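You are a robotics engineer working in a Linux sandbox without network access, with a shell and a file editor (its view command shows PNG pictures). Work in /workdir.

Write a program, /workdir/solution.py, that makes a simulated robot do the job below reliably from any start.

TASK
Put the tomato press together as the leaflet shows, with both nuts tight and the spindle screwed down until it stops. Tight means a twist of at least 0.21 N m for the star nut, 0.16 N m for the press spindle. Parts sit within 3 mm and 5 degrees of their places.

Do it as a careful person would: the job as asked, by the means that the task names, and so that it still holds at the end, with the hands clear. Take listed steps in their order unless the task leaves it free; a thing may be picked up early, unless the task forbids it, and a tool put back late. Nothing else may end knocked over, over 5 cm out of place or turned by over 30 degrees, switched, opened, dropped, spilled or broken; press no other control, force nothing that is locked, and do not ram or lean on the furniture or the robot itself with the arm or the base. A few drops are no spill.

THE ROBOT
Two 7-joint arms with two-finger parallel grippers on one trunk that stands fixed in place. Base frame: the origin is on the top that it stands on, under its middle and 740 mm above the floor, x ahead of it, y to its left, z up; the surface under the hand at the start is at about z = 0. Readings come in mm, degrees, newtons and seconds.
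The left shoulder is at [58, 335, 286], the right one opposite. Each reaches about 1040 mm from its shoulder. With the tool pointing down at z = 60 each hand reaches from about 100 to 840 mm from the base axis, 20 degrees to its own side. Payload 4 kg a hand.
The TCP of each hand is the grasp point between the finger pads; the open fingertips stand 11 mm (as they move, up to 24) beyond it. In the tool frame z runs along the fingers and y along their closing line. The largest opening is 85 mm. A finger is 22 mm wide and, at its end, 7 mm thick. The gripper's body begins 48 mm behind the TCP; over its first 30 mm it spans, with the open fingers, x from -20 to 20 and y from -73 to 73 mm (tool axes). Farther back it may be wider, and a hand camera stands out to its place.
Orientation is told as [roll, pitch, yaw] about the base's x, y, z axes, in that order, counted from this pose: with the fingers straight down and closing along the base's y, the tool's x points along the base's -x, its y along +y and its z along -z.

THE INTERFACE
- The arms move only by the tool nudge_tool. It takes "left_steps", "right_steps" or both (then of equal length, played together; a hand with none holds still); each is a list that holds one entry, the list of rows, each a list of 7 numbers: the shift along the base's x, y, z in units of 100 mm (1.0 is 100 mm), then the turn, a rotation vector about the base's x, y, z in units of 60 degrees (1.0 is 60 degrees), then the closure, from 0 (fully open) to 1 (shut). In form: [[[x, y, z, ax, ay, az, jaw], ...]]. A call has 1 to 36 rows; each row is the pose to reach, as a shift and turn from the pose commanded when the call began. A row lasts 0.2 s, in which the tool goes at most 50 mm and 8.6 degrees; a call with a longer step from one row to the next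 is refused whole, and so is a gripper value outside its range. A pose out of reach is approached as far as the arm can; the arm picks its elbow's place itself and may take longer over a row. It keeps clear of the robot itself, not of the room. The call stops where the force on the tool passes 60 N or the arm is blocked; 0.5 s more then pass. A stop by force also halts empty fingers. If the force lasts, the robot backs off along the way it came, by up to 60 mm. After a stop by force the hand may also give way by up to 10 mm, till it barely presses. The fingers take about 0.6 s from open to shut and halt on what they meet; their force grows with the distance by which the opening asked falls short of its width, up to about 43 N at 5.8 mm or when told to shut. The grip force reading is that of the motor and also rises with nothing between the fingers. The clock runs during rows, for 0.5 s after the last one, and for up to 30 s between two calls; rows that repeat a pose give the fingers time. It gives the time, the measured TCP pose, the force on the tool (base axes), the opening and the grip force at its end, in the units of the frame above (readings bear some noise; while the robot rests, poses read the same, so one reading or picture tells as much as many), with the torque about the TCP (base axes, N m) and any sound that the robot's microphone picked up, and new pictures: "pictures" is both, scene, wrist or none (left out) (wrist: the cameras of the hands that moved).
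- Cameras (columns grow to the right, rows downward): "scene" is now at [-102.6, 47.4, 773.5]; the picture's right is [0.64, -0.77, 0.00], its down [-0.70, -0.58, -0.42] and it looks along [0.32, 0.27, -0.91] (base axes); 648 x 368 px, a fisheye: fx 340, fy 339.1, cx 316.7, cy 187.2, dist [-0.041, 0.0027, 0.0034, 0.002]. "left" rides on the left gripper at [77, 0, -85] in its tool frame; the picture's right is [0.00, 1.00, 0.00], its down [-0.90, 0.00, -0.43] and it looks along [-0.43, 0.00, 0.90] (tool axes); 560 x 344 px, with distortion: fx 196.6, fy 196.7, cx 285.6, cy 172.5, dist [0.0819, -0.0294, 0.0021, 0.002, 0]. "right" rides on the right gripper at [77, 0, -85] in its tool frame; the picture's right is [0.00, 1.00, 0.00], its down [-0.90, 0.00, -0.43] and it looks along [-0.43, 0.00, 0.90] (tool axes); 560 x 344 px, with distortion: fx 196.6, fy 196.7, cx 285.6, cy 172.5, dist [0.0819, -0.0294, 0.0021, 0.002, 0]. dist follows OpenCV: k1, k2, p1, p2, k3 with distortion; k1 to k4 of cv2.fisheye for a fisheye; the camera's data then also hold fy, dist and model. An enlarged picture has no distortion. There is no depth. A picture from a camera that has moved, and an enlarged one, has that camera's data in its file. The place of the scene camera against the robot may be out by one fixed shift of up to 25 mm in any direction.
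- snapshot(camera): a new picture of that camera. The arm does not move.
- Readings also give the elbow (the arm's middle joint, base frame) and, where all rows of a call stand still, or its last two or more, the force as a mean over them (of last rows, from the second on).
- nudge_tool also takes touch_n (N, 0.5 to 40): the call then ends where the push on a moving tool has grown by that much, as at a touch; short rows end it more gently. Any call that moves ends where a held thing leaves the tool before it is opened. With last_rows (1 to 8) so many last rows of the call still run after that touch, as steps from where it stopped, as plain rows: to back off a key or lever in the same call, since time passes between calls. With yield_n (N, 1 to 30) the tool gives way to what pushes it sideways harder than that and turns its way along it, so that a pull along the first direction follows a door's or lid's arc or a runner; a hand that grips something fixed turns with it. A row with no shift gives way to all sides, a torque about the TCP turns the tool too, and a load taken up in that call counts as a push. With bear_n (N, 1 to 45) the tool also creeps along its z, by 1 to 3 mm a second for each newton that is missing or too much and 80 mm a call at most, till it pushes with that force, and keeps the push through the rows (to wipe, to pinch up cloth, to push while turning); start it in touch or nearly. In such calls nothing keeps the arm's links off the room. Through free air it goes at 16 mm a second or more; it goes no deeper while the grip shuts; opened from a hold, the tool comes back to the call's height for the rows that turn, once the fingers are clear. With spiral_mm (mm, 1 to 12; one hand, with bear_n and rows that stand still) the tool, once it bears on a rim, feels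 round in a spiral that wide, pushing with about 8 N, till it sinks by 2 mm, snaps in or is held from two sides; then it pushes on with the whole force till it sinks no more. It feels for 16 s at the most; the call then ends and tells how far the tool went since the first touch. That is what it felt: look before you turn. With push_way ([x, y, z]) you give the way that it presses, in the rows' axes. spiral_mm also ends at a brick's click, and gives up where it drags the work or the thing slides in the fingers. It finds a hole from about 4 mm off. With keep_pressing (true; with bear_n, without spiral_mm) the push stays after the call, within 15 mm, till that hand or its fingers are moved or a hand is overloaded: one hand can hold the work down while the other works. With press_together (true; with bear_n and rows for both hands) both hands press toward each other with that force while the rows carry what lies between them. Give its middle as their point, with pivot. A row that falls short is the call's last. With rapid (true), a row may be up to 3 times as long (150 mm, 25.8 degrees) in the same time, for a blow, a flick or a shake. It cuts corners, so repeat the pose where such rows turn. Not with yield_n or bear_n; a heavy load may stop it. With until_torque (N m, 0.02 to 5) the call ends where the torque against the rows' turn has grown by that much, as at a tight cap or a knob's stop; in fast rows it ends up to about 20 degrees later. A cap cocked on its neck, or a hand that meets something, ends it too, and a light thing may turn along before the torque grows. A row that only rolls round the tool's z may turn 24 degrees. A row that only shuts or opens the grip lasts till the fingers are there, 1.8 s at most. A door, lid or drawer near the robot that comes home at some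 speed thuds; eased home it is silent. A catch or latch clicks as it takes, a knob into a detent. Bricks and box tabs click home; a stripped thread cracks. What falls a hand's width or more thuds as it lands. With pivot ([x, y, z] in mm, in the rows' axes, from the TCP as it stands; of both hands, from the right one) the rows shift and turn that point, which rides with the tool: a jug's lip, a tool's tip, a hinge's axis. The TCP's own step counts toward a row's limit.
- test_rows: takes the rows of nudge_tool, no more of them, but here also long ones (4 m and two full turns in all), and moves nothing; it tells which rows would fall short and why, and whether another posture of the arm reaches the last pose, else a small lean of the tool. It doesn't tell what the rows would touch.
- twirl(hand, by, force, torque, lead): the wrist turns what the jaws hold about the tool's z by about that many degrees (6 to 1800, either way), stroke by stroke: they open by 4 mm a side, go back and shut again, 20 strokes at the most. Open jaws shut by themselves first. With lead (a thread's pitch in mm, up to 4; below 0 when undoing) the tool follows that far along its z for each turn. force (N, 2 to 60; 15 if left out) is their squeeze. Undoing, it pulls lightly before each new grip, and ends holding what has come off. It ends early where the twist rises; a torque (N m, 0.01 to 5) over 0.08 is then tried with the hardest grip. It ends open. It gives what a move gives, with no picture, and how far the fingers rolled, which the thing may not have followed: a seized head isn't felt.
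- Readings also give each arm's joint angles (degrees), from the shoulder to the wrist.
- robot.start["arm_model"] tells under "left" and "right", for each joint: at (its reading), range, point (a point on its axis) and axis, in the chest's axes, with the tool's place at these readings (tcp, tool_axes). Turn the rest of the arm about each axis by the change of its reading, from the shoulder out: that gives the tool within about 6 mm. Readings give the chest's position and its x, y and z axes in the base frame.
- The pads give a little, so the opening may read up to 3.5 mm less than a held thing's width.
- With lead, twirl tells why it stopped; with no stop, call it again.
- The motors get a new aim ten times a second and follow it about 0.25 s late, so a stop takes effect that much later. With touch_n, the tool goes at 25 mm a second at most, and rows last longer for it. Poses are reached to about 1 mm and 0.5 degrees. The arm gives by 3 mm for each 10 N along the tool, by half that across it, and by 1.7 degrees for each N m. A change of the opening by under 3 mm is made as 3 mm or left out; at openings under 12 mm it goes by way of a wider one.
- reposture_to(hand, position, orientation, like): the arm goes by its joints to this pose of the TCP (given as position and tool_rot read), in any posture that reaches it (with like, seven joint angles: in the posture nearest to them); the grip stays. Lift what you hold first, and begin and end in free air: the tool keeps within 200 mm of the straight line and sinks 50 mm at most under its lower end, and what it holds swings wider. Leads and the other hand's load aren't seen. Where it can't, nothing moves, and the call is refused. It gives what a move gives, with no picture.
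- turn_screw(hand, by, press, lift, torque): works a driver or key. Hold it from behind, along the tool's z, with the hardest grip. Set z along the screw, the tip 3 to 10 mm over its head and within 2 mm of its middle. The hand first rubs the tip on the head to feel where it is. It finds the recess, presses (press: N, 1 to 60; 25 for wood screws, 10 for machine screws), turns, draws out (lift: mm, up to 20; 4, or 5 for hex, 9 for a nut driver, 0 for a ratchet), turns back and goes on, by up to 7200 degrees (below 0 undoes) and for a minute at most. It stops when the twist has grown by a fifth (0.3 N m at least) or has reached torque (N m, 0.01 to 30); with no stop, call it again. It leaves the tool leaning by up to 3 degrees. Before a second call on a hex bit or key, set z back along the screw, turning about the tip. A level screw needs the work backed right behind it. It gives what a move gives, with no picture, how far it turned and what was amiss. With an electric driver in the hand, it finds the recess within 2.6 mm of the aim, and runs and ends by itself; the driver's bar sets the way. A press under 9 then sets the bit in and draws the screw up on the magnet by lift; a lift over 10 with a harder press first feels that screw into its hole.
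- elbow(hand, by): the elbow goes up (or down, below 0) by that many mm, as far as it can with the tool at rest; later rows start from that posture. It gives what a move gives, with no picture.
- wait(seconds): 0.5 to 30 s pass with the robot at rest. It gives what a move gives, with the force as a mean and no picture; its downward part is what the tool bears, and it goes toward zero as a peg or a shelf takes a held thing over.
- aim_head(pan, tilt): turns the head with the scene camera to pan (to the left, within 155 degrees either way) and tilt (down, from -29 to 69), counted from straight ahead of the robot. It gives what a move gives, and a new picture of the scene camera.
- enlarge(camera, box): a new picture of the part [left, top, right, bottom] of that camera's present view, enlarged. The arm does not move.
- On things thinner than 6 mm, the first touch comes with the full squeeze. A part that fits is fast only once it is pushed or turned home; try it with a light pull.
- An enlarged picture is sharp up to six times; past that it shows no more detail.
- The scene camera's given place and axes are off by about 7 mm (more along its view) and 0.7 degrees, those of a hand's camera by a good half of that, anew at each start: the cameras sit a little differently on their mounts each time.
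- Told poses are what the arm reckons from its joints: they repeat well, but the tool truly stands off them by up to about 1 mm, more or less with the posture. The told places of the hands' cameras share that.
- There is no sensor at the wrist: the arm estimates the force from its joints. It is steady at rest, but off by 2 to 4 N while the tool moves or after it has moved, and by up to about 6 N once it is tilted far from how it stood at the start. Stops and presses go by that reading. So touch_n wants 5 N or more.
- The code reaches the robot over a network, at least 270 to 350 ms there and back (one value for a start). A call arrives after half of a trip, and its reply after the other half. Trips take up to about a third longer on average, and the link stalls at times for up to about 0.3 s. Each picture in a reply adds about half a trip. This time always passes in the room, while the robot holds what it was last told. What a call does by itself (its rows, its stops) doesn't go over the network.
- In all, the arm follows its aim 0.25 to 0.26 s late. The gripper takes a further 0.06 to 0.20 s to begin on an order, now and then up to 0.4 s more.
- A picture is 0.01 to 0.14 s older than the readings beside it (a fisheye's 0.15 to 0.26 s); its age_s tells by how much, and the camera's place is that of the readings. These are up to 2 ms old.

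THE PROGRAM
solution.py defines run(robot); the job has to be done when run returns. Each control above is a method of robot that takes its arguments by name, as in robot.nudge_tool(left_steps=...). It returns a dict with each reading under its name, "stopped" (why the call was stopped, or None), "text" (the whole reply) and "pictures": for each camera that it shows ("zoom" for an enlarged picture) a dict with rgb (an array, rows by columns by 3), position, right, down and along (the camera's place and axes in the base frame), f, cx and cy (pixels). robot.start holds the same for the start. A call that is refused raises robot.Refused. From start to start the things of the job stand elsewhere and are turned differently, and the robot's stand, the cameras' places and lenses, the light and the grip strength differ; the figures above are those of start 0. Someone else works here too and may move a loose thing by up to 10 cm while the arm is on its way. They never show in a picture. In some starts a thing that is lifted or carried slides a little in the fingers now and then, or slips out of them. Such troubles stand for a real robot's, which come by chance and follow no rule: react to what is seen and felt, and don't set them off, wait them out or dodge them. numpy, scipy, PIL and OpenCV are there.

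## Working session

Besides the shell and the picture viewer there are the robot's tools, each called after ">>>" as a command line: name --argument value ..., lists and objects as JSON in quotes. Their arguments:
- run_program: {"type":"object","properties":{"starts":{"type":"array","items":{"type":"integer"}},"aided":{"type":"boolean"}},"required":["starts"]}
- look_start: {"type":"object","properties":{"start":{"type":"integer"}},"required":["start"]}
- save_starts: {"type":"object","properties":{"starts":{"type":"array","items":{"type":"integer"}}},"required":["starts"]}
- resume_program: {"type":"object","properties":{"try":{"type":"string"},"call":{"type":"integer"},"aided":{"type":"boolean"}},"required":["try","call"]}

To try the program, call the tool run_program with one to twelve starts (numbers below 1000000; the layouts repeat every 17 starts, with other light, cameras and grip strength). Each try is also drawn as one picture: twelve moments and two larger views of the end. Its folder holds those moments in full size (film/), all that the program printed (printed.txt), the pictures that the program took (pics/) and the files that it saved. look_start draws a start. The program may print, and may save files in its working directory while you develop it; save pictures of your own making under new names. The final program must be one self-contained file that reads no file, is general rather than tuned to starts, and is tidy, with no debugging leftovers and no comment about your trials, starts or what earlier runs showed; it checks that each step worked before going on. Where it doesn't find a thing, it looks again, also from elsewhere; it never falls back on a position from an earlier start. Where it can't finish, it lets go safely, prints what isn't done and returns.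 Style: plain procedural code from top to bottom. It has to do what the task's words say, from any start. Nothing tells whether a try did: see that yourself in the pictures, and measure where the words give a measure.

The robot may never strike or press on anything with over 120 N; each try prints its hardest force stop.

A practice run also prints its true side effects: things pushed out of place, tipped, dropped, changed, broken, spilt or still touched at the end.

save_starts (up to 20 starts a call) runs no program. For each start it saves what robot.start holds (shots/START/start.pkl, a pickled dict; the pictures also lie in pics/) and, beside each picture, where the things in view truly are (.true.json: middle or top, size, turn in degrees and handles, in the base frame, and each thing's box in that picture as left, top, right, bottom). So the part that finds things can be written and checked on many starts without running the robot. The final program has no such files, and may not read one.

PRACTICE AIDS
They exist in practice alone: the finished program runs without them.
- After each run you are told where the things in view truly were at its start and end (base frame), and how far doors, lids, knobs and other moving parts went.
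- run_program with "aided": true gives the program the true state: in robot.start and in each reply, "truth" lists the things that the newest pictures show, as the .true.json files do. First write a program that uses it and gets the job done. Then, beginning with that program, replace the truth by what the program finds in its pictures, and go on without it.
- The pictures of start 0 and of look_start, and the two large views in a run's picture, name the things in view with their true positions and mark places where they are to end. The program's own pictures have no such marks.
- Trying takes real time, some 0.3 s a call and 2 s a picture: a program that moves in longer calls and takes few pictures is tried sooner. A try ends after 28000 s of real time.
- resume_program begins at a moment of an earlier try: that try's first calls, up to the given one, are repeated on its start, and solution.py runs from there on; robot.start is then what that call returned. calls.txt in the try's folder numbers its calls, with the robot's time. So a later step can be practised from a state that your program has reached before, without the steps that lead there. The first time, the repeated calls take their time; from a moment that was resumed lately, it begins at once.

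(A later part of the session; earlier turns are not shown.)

```bash
cd /workdir; for d in runs/020_* runs/021_* runs/022_*; do grep -B1 "   new [nbsphy]" $d/log.txt | grep -v "new stave\|^--" | paste - - | grep -v "fit stave" | awk -v d=$(basename $d) '$1>62{print d,$0}' | sed 's/  */ /g; s/_start/:/' ; done | awk '{$3="";print}' | sed 's/\t.*new [a-z]* / /; s/ [0-9]* new [a-z]* / /' | cut -c1-130
```

```text
020:68 730  yoke [ 196.5 1166.4 32. ] tilt 0.0 blur 1.52 support 0.84 shown 0.94 own 1.00 bare 0.00 score 0.39
020:70 260  yoke [567.5 340.2 32. ] tilt 0.0 blur 2.33 support 0.46 shown 0.71 own 0.85 bare 0.05 score 0.24
020:70 362  yoke [596.1 421.9 32. ] tilt 0.0 blur 2.22 support 0.65 shown 1.00 own 0.97 bare 0.00 score 0.26
020:70 461  yoke [463.5 383.8 32. ] tilt 0.0 blur 4.26 support 0.44 shown 0.49 own 0.78 bare 0.19 score 0.19
020:70 698  yoke [635. 452.5 32. ] tilt 0.0 blur 12.89 support 0.40 shown 0.37 own 0.82 bare 0.00 score 0.19
020:70 786  yoke [610.6 396.6 32. ] tilt 0.0 blur 3.49 support 0.39 shown 0.73 own 0.86 bare 0.09 score 0.25
020:70 850  yoke [605.3 451. 32. ] tilt 0.0 blur 2.29 support 0.52 shown 0.64 own 0.92 bare 0.00 score 0.27
020:70 937  yoke [523. 351.2 32. ] tilt 0.0 blur 12.99 support 0.40 shown 0.30 own 0.89 bare 0.11 score 0.22
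020:70 1052  yoke [610.6 444.4 32. ] tilt 0.0 blur 2.70 support 0.53 shown 0.95 own 0.88 bare 0.04 score 0.27
020:70 1131  yoke [692. 434. 32.] tilt 0.0 blur 1.50 support 0.84 shown 0.90 own 1.00 bare 0.00 score 0.55
020:82 162  nut [425.8 441. 11. ] tilt 0.0 blur 2.04 support 0.98 shown 1.00 own 1.00 bare 0.00 score 0.37
021:85 101  plate [220.3 141.9 33. ] tilt 0.0 blur 1.61 support 0.38 shown 0.89 own 0.96 bare 0.04 score 0.18
021:85 113  plate [199.9 143.5 33. ] tilt 0.0 blur 1.17 support 0.37 shown 1.00 own 0.97 bare 0.00 score 0.27
021:85 125  plate [200.6 144.4 33. ] tilt 0.0 blur 1.17 support 0.43 shown 1.00 own 0.97 bare 0.00 score 0.29
021:85 143  plate [201.8 145.2 33. ] tilt 0.0 blur 1.17 support 0.36 shown 1.00 own 0.97 bare 0.00 score 0.29
021:85 148  holder [341.5 291.6 17.5] tilt 0.0 blur 1.36 support 0.95 shown 1.00 own 0.89 bare 0.00 score 0.41
021:85 155  nut [363.1 603.5 11. ] tilt 0.0 blur 1.38 support 0.94 shown 1.00 own 1.00 bare 0.00 score 0.41
021:85 166  holder [349.2 280.7 17.5] tilt 0.0 blur 1.75 support 0.93 shown 0.90 own 1.00 bare 0.00 score 0.41
021:85 178  nut [369. 598.5 11. ] tilt 0.0 blur 1.56 support 0.81 shown 0.94 own 1.00 bare 0.00 score 0.31
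021:85 256  holder [343.7 290.4 17.5] tilt 0.0 blur 1.36 support 0.92 shown 1.00 own 0.95 bare 0.00 score 0.41
021:85 381  block [249.2 144.6 22.4] tilt 0.0 blur 3.33 support 0.74 shown 0.86 own 0.75 bare 0.12 score 0.19
021:91 138  block [-28.3 136.5 22.4] tilt 0.0 blur 1.36 support 0.89 shown 1.00 own 0.88 bare 0.08 score 0.44
021:91 1085  nut [130.5 269.8 11. ] tilt 0.0 blur 0.91 support 0.82 shown 1.00 own 1.00 bare 0.00 score 0.30
021:92 1554  nut score 0.16
021:96 1403  spindle [512. 205.2 17.9] tilt 71.6 blur 0.86 support 0.85 shown 1.00 own 1.00 bare 0.00 score 0.37
022:100 112  plate [-69. 179. 33.] tilt 0.0 blur 1.66 support 0.86 shown 0.90 own 1.00 bare 0.00 score 0.41
022:100 153  plate [-69. 178.8 33. ] tilt 0.0 blur 1.65 support 0.86 shown 0.90 own 1.00 bare 0.00 score 0.38
022:100 262  holder [217.4 65.6 17.5] tilt 0.0 blur 4.19 support 0.88 shown 0.58 own 1.00 bare 0.00 score 0.36
022:100 270  block [ 46.2 -103.2 22.4] tilt 0.0 blur 1.29 support 0.88 shown 1.00 own 0.87 bare 0.00 score 0.44
022:100 343  block [ 38.2 -93.7 22.4] tilt 0.0 blur 1.31 support 0.87 shown 1.00 own 0.85 bare 0.00 score 0.46
022:100 498  block [321.5 251.5 22.4] tilt 0.0 blur 4.48 support 0.55 shown 0.57 own 1.00 bare 0.00 score 0.19
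022:100 526  plate [-72.1 171. 33. ] tilt 0.0 blur 4.74 support 0.90 shown 0.81 own 0.92 bare 0.00 score 0.28
022:100 755  block [312.5 310.8 22.4] tilt 0.0 blur 2.18 support 0.58 shown 0.56 own 1.00 bare 0.00 score 0.27
022:100 871  plate [-64.5 180.6 33. ] tilt 0.0 blur 1.63 support 0.83 shown 0.90 own 1.00 bare 0.00 score 0.38
022:100 1903  nut score 0.25 2088 fit nut [248.3 31.8 11. ] tilt 0.0 blur 1.45 support 0.56 shown 1.00 own 0.93 bare 0.00
022:100 2088  nut score 0.25 2099 fit spindle [220.6 70.3 41. ] tilt 0.0 blur 1.09 support 0.71 shown 1.00 own 1.00 bare 0.00
022:100 2099  spindle score 0.20 2204 fit holder [198.3 52.2 17.5] tilt 0.0 blur 1.29 support 0.92 shown 1.00 own 1.00 bare 0.00
022:100 2204  holder score 0.42
022:101 164  block [-34.7 286.6 22.4] tilt 0.0 blur 1.50 support 0.91 shown 1.00 own 0.89 bare 0.00 score 0.50
022:101 1116  yoke [353.6 533.4 15.3] tilt 86.0 blur 1.45 support 0.88 shown 0.97 own 1.00 bare 0.00 score 0.47
022:101 1226  nut [345.2 -70.1 11. ] tilt 0.0 blur 0.35 support 0.89 shown 1.00 own 1.00 bare 0.00 score 0.42
022:101 1610  nut [ 21.9 -105.9 11. ] tilt 0.0 blur 2.29 support 0.62 shown 0.81 own 0.85 bare 0.00 score 0.20
022:101 1767  nut score 0.15 1828 fit spindle [ 66.9 173.6 17.9] tilt 71.6 blur 9.64 support 0.78 shown 0.35 own 1.00 bare 0.00
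022:101 1828  spindle score 0.21 1840 fit spindle [ 99.7 117. 17.9] tilt 71.6 blur 0.90 support 0.39 shown 0.68 own 0.85 bare 0.15
022:101 1840  spindle score 0.15 1843 fit spindle [ 60. 172.6 17.9] tilt 71.6 blur 1.45 support 0.61 shown 1.00 own 0.71 bare 0.12
022:101 1843  spindle score 0.17 1848 fit spindle [ 95.3 117.2 17.9] tilt 71.6 blur 0.98 support 0.42 shown 0.63 own 0.83 bare 0.0
022:101 1848  spindle score 0.17 1851 fit spindle [ 58.4 170.6 17.9] tilt 71.6 blur 1.15 support 0.60 shown 1.00 own 0.71 bare 0.1
022:101 1851  spindle score 0.16 1856 fit nut [ 77.1 144.7 11. ] tilt 0.0 blur 0.49 support 0.53 shown 1.00 own 1.00 bare 0.00
022:101 1856  nut score 0.26 1901 fit spindle [ 66.7 143.1 17.9] tilt 71.6 blur 1.45 support 0.52 shown 1.00 own 0.81 bare 0.05
022:101 1901  spindle score 0.17 1909 fit spindle [ 58.1 151. 17.9] tilt 71.6 blur 0.92 support 0.53 shown 1.00 own 0.89 bare 0.00
022:101 1909  spindle score 0.19 1930 fit nut [ 85.6 159.2 11. ] tilt 0.0 blur 0.49 support 0.43 shown 1.00 own 1.00 bare 0.00
022:101 1930  nut score 0.21 2150 fit nut [ 19.9 -97. 11. ] tilt 0.0 blur 1.35 support 0.71 shown 1.00 own 0.67 bare 0.00
022:101 2150  nut score 0.16
022:102 103  nut [237.7 270.9 11. ] tilt 0.0 blur 1.44 support 0.65 shown 1.00 own 1.00 bare 0.00 score 0.23
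022:102 1234  yoke [ 235.7 1123.9 15.3] tilt 86.0 blur 19.40 support 0.82 shown 0.21 own 1.00 bare 0.00 score 0.29
022:102 1455  block [190.4 -18.5 22.4] tilt 0.0 blur 1.34 support 0.38 shown 1.00 own 1.00 bare 0.00 score 0.16
022:102 2119  nut [398.2 139.4 11. ] tilt 0.0 blur 1.28 support 0.65 shown 1.00 own 0.69 bare 0.00 score 0.16
022:102 2130  nut [397.1 139.1 11. ] tilt 0.0 blur 1.31 support 0.56 shown 1.00 own 0.73 bare 0.00 score 0.19
022:102 2187  nut [495.1 360.7 11. ] tilt 0.0 blur 1.35 support 0.57 shown 0.67 own 0.88 bare 0.00 score 0.17
022:102 2203  block [566.7 365.6 22.4] tilt 0.0 blur 1.03 support 0.41 shown 1.00 own 1.00 bare 0.00 score 0.23
022:102 2203  nut [583.7 372.8 11. ] tilt 0.0 blur 3.50 support 0.55 shown 0.55 own 1.00 bare 0.00 score 0.16
022:102 2263  spindle [554.1 333.7 41. ] tilt 0.0 blur 1.15 support 0.51 shown 1.00 own 0.95 bare 0.00 score 0.20
022:102 2298  spindle [554.1 332.7 41. ] tilt 0.0 blur 1.15 support 0.47 shown 1.00 own 0.89 bare 0.05 score 0.19
022:103 111  plate [-74.3 122.1 33. ] tilt 0.0 blur 1.62 support 0.84 shown 0.89 own 1.00 bare 0.00 score 0.41
022:103 149  plate [-74.7 124.6 33. ] tilt 0.0 blur 1.62 support 0.90 shown 0.89 own 1.00 bare 0.00 score 0.42
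022:103 1467  yoke score 0.20 1501 fit yoke [424.7 461.5 32. ] tilt 0.0 blur 1.81 support 0.46 shown 0.82 own 0.96 bare 0.00
022:103 1501  yoke score 0.37 1510 fit yoke [408.3 446.9 32. ] tilt 0.0 blur 2.18 support 0.37 shown 0.75 own 0.95 bare 0.00
022:103 1510  yoke score 0.33 1516 fit yoke [385.4 437.6 32. ] tilt 0.0 blur 2.66 support 0.40 shown 0.72 own 0.87 bare 0.00
022:103 1516  yoke score 0.30 1570 fit yoke [393.8 421.6 15.3] tilt 86.0 blur 17.69 support 0.39 shown 0.21 own 1.00 bare 0.00
022:103 1570  yoke score 0.25 1996 fit yoke [457.5 478.9 32. ] tilt 0.0 blur 3.71 support 0.39 shown 0.58 own 0.89 bare 0.00
022:103 1996  yoke score 0.28 2041 fit yoke [243.5 396.5 32. ] tilt 0.0 blur 9.35 support 0.37 shown 0.35 own 1.00 bare 0.00
022:103 2041  yoke score 0.30 2319 fit spindle [ 316.3 -106.5 17.9] tilt 71.6 blur 1.33 support 0.64 shown 1.00 own 1.00 bare 0.00
022:103 2319  spindle score 0.26 2443 fit yoke [400.3 473.4 15.3] tilt 86.0 blur 2.08 support 0.42 shown 0.77 own 0.80 bare 0.09
022:103 2443  yoke score 0.27 2446 fit yoke [398.9 436.7 15.3] tilt 86.0 blur 1.33 support 0.44 shown 0.75 own 0.95 bare 0.05
022:103 2446  yoke score 0.31 2566 fit yoke [408.5 471.6 32. ] tilt 0.0 blur 3.27 support 0.48 shown 0.63 own 0.79 bare 0.00
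022:103 2566  yoke score 0.34 2598 fit yoke [401.4 458.9 32. ] tilt 0.0 blur 1.68 support 0.38 shown 0.80 own 1.00 bare 0.00
022:103 2598  yoke score 0.34 2632 fit spindle [489.9 602.4 17.9] tilt 71.6 blur 1.42 support 0.46 shown 1.00 own 1.00 bare 0.00
022:103 2632  spindle score 0.20 2656 fit yoke [403.6 442.6 15.3] tilt 86.0 blur 2.12 support 0.42 shown 0.71 own 0.92 bare 0.03
022:103 2656  yoke score 0.29 2661 fit spindle [511. 625.1 17.9] tilt 71.6 blur 1.43 support 0.40 shown 1.00 own 1.00 bare 0.00
022:103 2661  spindle score 0.18
022:104 1739  nut score 0.21 1790 fit nut [258.3 163.6 11. ] tilt 0.0 blur 1.31 support 0.61 shown 1.00 own 0.86 bare 0.00
022:105 957  nut [105.8 244.6 11. ] tilt 0.0 blur 1.51 support 0.91 shown 1.00 own 1.00 bare 0.00 score 0.41
022:105 1002  nut [388.7 398.7 11. ] tilt 0.0 blur 1.28 support 0.62 shown 1.00 own 1.00 bare 0.00 score 0.21
022:106 133  plate [ -98.6 -110. 33. ] tilt 0.0 blur 1.71 support 0.83 shown 0.89 own 0.97 bare 0.03 score 0.37
022:106 133  block [ 47.8 -226.8 22.4] tilt 0.0 blur 1.23 support 0.93 shown 1.00 own 0.84 bare 0.00 score 0.42
022:106 212  plate [-102.3 -109.9 33. ] tilt 0.0 blur 1.71 support 0.80 shown 0.89 own 0.97 bare 0.00 score 0.38
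022:106 312  plate [-101.4 -111.1 33. ] tilt 0.0 blur 1.71 support 0.78 shown 0.89 own 1.00 bare 0.00 score 0.38
022:106 1424  hoop score 0.59 2640 fit spindle [333.7 512.6 17.9] tilt 71.6 blur 3.90 support 0.45 shown 0.75 own 0.83 bare 0.17
022:106 2640  spindle score 0.15
022:108 355  spindle [443.5 65.5 17.9] tilt 71.6 blur 1.41 support 0.76 shown 1.00 own 0.90 bare 0.10 score 0.32
022:108 376  spindle [441.7 68.8 17.9] tilt 71.6 blur 1.15 support 0.74 shown 1.00 own 1.00 bare 0.00 score 0.29
022:108 1020  nut [232.3 127. 11. ] tilt 0.0 blur 1.70 support 0.96 shown 1.00 own 1.00 bare 0.00 score 0.37
022:108 1210  plate [198.5 722.4 33. ] tilt 0.0 blur 5.90 support 0.49 shown 0.25 own 0.78 bare 0.00 score 0.17
022:108 1876  block score 0.15 2004 fit block [ 271.6 -120.6 22.4] tilt 0.0 blur 2.99 support 0.45 shown 0.54 own 0.86 bare 0.00
022:108 2004  block score 0.18
```

```bash
cd /workdir; ls; wc -l src/*.py
```

```text
all.sh
basepar.pkl
build.py
dev.py
devrun.py
e1.py
e2.py
e3.py
e4.py
e5.py
e6.py
e7.py
e8.py
ed.py
f.sh
fingpar.pkl
fix008L.npy
fix008R.npy
lg.sh
lst.py
mock.py
mont.py
p1.py
p2.py
p3.py
p4.py
p5.py
pics
rep.py
runs
shots
solution.py
src
src_ctx10
src_ctx3
src_ctx4
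src_ctx5
src_ctx6
src_ctx7
src_ctx9
start0
t1.py
t10.py
t11.py
t12.py
t13.py
t14.py
t15.py
t16.py
t17.py
t18.py
t19.py
t2.py
t20.py
t21.py
t22.py
t23.py
t24.py
t25.py
t26.py
t27.py
t28.py
t29.py
t3.py
t30.py
t31.py
t32.py
t33.py
t34.py
t35.py
t36.py
t37.py
t38.py
t39.py
t4.py
t40.py
t41.py
t42.py
t43.py
t44.py
t45.py
t46.py
t47.py
t48.py
t49.py
t5.py
t50.py
t51.py
t52.py
t53.py
t54.py
t55.py
t56.py
t57.py
t58.py
t59.py
t6.py
t60.py
t61.py
t62.py
t63.py
t64.py
t65.py
t66.py
t67.py
t68.py
t69.py
t7.py
t70.py
t71.py
t72.py
t73.py
t74.py
t75.py
t76.py
t77.py
t78.py
t79.py
t8.py
t80.py
t81.py
t9.py
tt.py
x1.py
x2.py
x3.py
x4.py
x5.py
x6.py
xlib.py
    96 src/a_head.py
   155 src/b_shape.py
   194 src/c_see.py
   119 src/d_arm.py
   157 src/e_parts.py
   273 src/f_move.py
    47 src/g_look.py
   437 src/h_find.py
   315 src/i_plan.py
   348 src/j_handle.py
   227 src/k_job.py
  2368 total
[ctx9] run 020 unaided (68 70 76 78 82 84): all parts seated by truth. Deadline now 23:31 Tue
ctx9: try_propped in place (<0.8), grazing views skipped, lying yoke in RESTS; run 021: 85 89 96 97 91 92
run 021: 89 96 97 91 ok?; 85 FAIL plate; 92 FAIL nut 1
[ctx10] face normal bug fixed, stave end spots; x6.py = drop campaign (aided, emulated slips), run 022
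```

```bash
cd /workdir; cat src/k_job.py
```

```text
# ---------------------------------------------------------------- the job

LOOKOUT_HEIGHT = 430.0
# for each hand, the lookouts round its arm's foot: bearing, distance and the fingers' lean
LOOKOUTS = dict(right=[(-5, 380, -20), (35, 380, -10), (72, 380, -5)],
                left=[(88, 430, -25), (70, 260, 0), (48, 430, -25), (8, 380, -15), (-35, 360, -5), (-62, 300, 5)])
PARKED = dict(right=(-30, 270), left=(60, 330))
JOB = [('plate', 0), ('block', 0)] + [('stave', n) for n in range(10)] + [('hoop', 0), ('yoke', 0), ('nut', 0), ('nut', 1), ('spindle', 0)]


def lookout(hand, bearing, reach, tilt=0):
    return from_polar(hand, [[bearing, reach, LOOKOUT_HEIGHT, 0, tilt, 0]])[0]


def park(hand):
    travel(hand, lookout(hand, *PARKED[hand]))
    note_rest(hand)


def use(hand):
    """Get the other arm out of this one's way."""
    if S['active'] != hand:
        park(S['active'])
        S['active'] = hand


def survey():
    """Views of the whole table from both hands."""
    views = []
    for hand in ('right', 'left'):
        aim_jaws(hand, 0)
        for spot in LOOKOUTS[hand]:
            if travel(hand, lookout(hand, *spot)):
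                views.append(look(hand))
        if hand == 'right':
            park(hand)
    return views


def begin(robot):
    """Learn where the cameras sit, raise the hands, and find the room and all that is on the table."""
    S.update(robot=robot, read=robot.start, arm=robot.start['arm_model'], chest=np.array(robot.start['chest position']),
             held=dict(left=None, right=None), jaw=dict(left=0.0, right=0.0), rods=dict(left=[], right=[]), active='left',
             seated=[], dropped=[], fallen=set(), shunned=[], table={}, spout=np.zeros(3), clutter=np.full((MAP_SIZE, MAP_SIZE), 99, np.float32))
    S['things'] = [dict(kind='trunk', pose=np.eye(4))] + [dict(kind='column', arm=hand, pose=shift(*arm_foot(hand))) for hand in SIDE]
    S['camera'] = {hand: inv(tool_pose(hand)) @ camera_pose(robot.start['pictures'][hand]) for hand in SIDE}
    for hand in SIDE:
        S['camera'][hand] = true_camera(hand, robot.enlarge(camera=hand, box=[135, 150, 435, 334])['pictures']['zoom'])[0]
        aim_jaws(hand, 0)
        polar = to_polar(hand, tool_pose(hand))
        play(hand, line(tool_pose(hand), from_polar(hand, [[polar[0], min(polar[1], 400), LOOKOUT_HEIGHT, *polar[3:]]])[0]))
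    views = survey()
    learn_table_tone(views)
    for view in views:
        sort_colours(view)
    S['things'].append(find_room(views))
    S['things'] += find_leaflets(views)
    notice(views)
    map_clutter(views)


def has_new(kind, before):
    return any(all(thing is not old for old in before) for thing in loose(kind))


def go_to_see(hand, place, roll=0, height=230):
    """Take the empty hand to where its camera looks down on this place. Returns whether it got there."""
    bearing, reach = to_polar(hand, shift(*place) @ DOWN)[:2]
    out = np.clip(reach, 290, 720 - height / 2)
    tool = from_polar(hand, [[bearing, out, height, 0, np.clip((out - reach) / 3, -35, 25), roll]])[0]
    aim_jaws(hand, 0)
    return postures(hand, tool[None])[1][0] < 99 and travel(hand, tool)


def fell_into_place(hand, kind, place, seat):
    """Whether a part that fell at this place has ended on its seat."""
    if kind in THREADS or not things('base') or np.linalg.norm(apply(inv(press_pose() @ seat), place[None])[0, :2]) > 70:
        return False
    if not go_to_see(hand, (press_pose() @ seat)[:3, 3]) or not locate_press(hand, seat):
        return False
    thing = dict(kind=kind, pose=press_pose() @ seat)
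    for other in loose(kind):
        if np.linalg.norm(middle_of(other) - middle_of(thing)) < 60:
            forget(other)
    _, support, astray = inspect(hand, thing)
    if support > 0.72 and not astray:
        note_seated(thing, seat)
    return 'seat' in thing


def borne_out_again(hand, thing):
    """Whether a view from another side bears out what seemed to be a fallen part."""
    first, before = unit(thing.pop('seen_from') - middle_of(thing)), dict(thing)
    for roll in (110, -110, 0):
        if go_to_see(hand, middle_of(thing), roll, middle_of(thing)[2] + 200):
            view = look(hand, box_round(thing, 70))
            sort_colours(view)
            if unit(view['eye'] - middle_of(thing)) @ first < 0.97 and settle(thing, [view], 6) and thing['support'] > 0.52:
                return True
            thing.update(before)
    log('   ghost', thing['kind'], middle_of(thing))  #dev
    return False


def confirm_fallen(hand):
    for thing in loose(*TOPPLED):
        if 'seen_from' in thing and not borne_out_again(hand, thing):
            forget(thing)


def hunt(hand, kind, place):
    """Look for a part that fell near this place, from several sides."""
    before = loose(kind)
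    for roll, height, margin in ((0, 230, 130), (110, 230, 130), (-110, 230, 200), (0, 330, 330)):
        if go_to_see(hand, place, roll, height):
            notice([look(hand, place * [1, 1, 0] + grid([-margin, margin], [-margin, margin], [0, 60]))], fallen=kind)
            confirm_fallen(hand)
            if has_new(kind, before) or not lacking(kind):
                return


def search(kind, fallen):
    """Look over the table again, in more detail, till another thing of this kind shows; it may have fallen over."""
    before = loose(kind)
    for thing in before:
        thing.update(blur=9.0, doubted=True)
    for hand in SIDE:
        for spot in sorted(LOOKOUTS[hand], key=lambda spot: distance(lookout(hand, *spot), tool_pose(hand))):
            use(hand)
            aim_jaws(hand, 0)
            if travel(hand, lookout(hand, *spot)):
                whole = look(hand)
                quarters = [look(hand, ground(whole, corner + grid([0, 230], [0, 135]))) for corner in grid([70, 260], [10, 110])]
                notice([whole] + quarters)
                for view in quarters if fallen and not has_new(kind, before) else []:
                    notice([view], fallen=kind)
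                confirm_fallen(hand)
                if has_new(kind, before):
                    return


def better_hand(thing, task):
    """The hand to try first: the right one for what the trunk shields from the left, the mounting one for what is ready for it."""
    x, y, _ = middle_of(thing)
    return 'right' if x < 90 and y < 0 and not thing.get('placed') else task['fitter'] if right_way_up(thing) else 'left'


def choose(kind, task):
    """The plan for the handiest thing of this kind: first one that has fallen, then one that stands, then the nearest."""
    order = sorted(loose(kind), key=lambda thing: (not thing.get('fallen'), not right_way_up(thing),
                                                   np.linalg.norm(middle_of(thing)[:2] - arm_foot('left')) - 10 * middle_of(thing)[2]))
    choices = [(better_hand(thing, task), thing) for thing in order]
    choices += [(OTHER_HAND[hand], thing) for hand, thing in choices]
    plans = (planner(hand, thing, task) for planner in (plan_move, plan_clearing, plan_drag) for hand, thing in choices)
    return next(filter(None, plans), None)


def carry_out(plan):
    """Make the planned move with a part. Returns whether that has mounted it."""
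    use(plan['hand'])
    plan = approach(plan)
    if plan and plan['aim'] == DRAGGING:
        drag(plan)
    elif plan and pick(plan):
        if not plan['aim'] and mount(plan):
            return True
        set_down(plan)
    return False


def bring_within_reach(lengths):
    """Slide the press a little if a post stands where no hand could turn its nut."""
    for _ in range(3):
        S['shunned'] = []
        plan = things('base') and nut_costs().max() > 99 and plan_shift(nut_costs().argmax(), lengths)
        if not plan:
            return
        use(plan['hand'])
        shift_press(plan)


def do_step(kind, place):
    """Bring a part of this kind to its place in the press. Returns whether it sits there."""
    if kind in ('plate', 'yoke'):
        bring_within_reach([44] if kind == 'plate' else [44, 80, 120])
    seats, setbacks = seats_for(kind, place), 0
    S['shunned'] = []
    for _ in range(30):
        while S['dropped']:
            hand, dropped, where = S['dropped'].pop()
            if dropped == kind and fell_into_place(hand, kind, where, seats[0]):
                return True
            hunt(hand, dropped, where)
        confirm_fallen(S['active'])
        task = make_task(kind, seats) if things('base') else None
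        log(' task', task and task['fitter'], task and task['cost'])  #dev
        plan = task and task['cost'] < 99 and choose(kind, task)
        if plan:
            if carry_out(plan):
                return True
            continue
        setbacks += 1
        if setbacks > (4 if loose(kind) else 2):
            break
        S['shunned'] = []
        if not task:
            search('base', False)
        elif task['cost'] < 99:
            search(kind, setbacks > 1 or kind in S['fallen'])
        else:
            hunt(S['active'], kind, (press_pose() @ seats[0])[:3, 3])
    return False


def run(robot):
    begin(robot)
    for done, (kind, place) in enumerate(JOB):
        log('STEP', kind, place)  #dev
        if not do_step(kind, place):
            print('Not done, so not in the press:', ', '.join(kind for kind, _ in JOB[done:]))
            break
    park(S['active'])
    for thing in S['seated']:
        if thing['slack']:
            print('Not done: the %s is on its thread, but not surely tight.' % thing['kind'])
```

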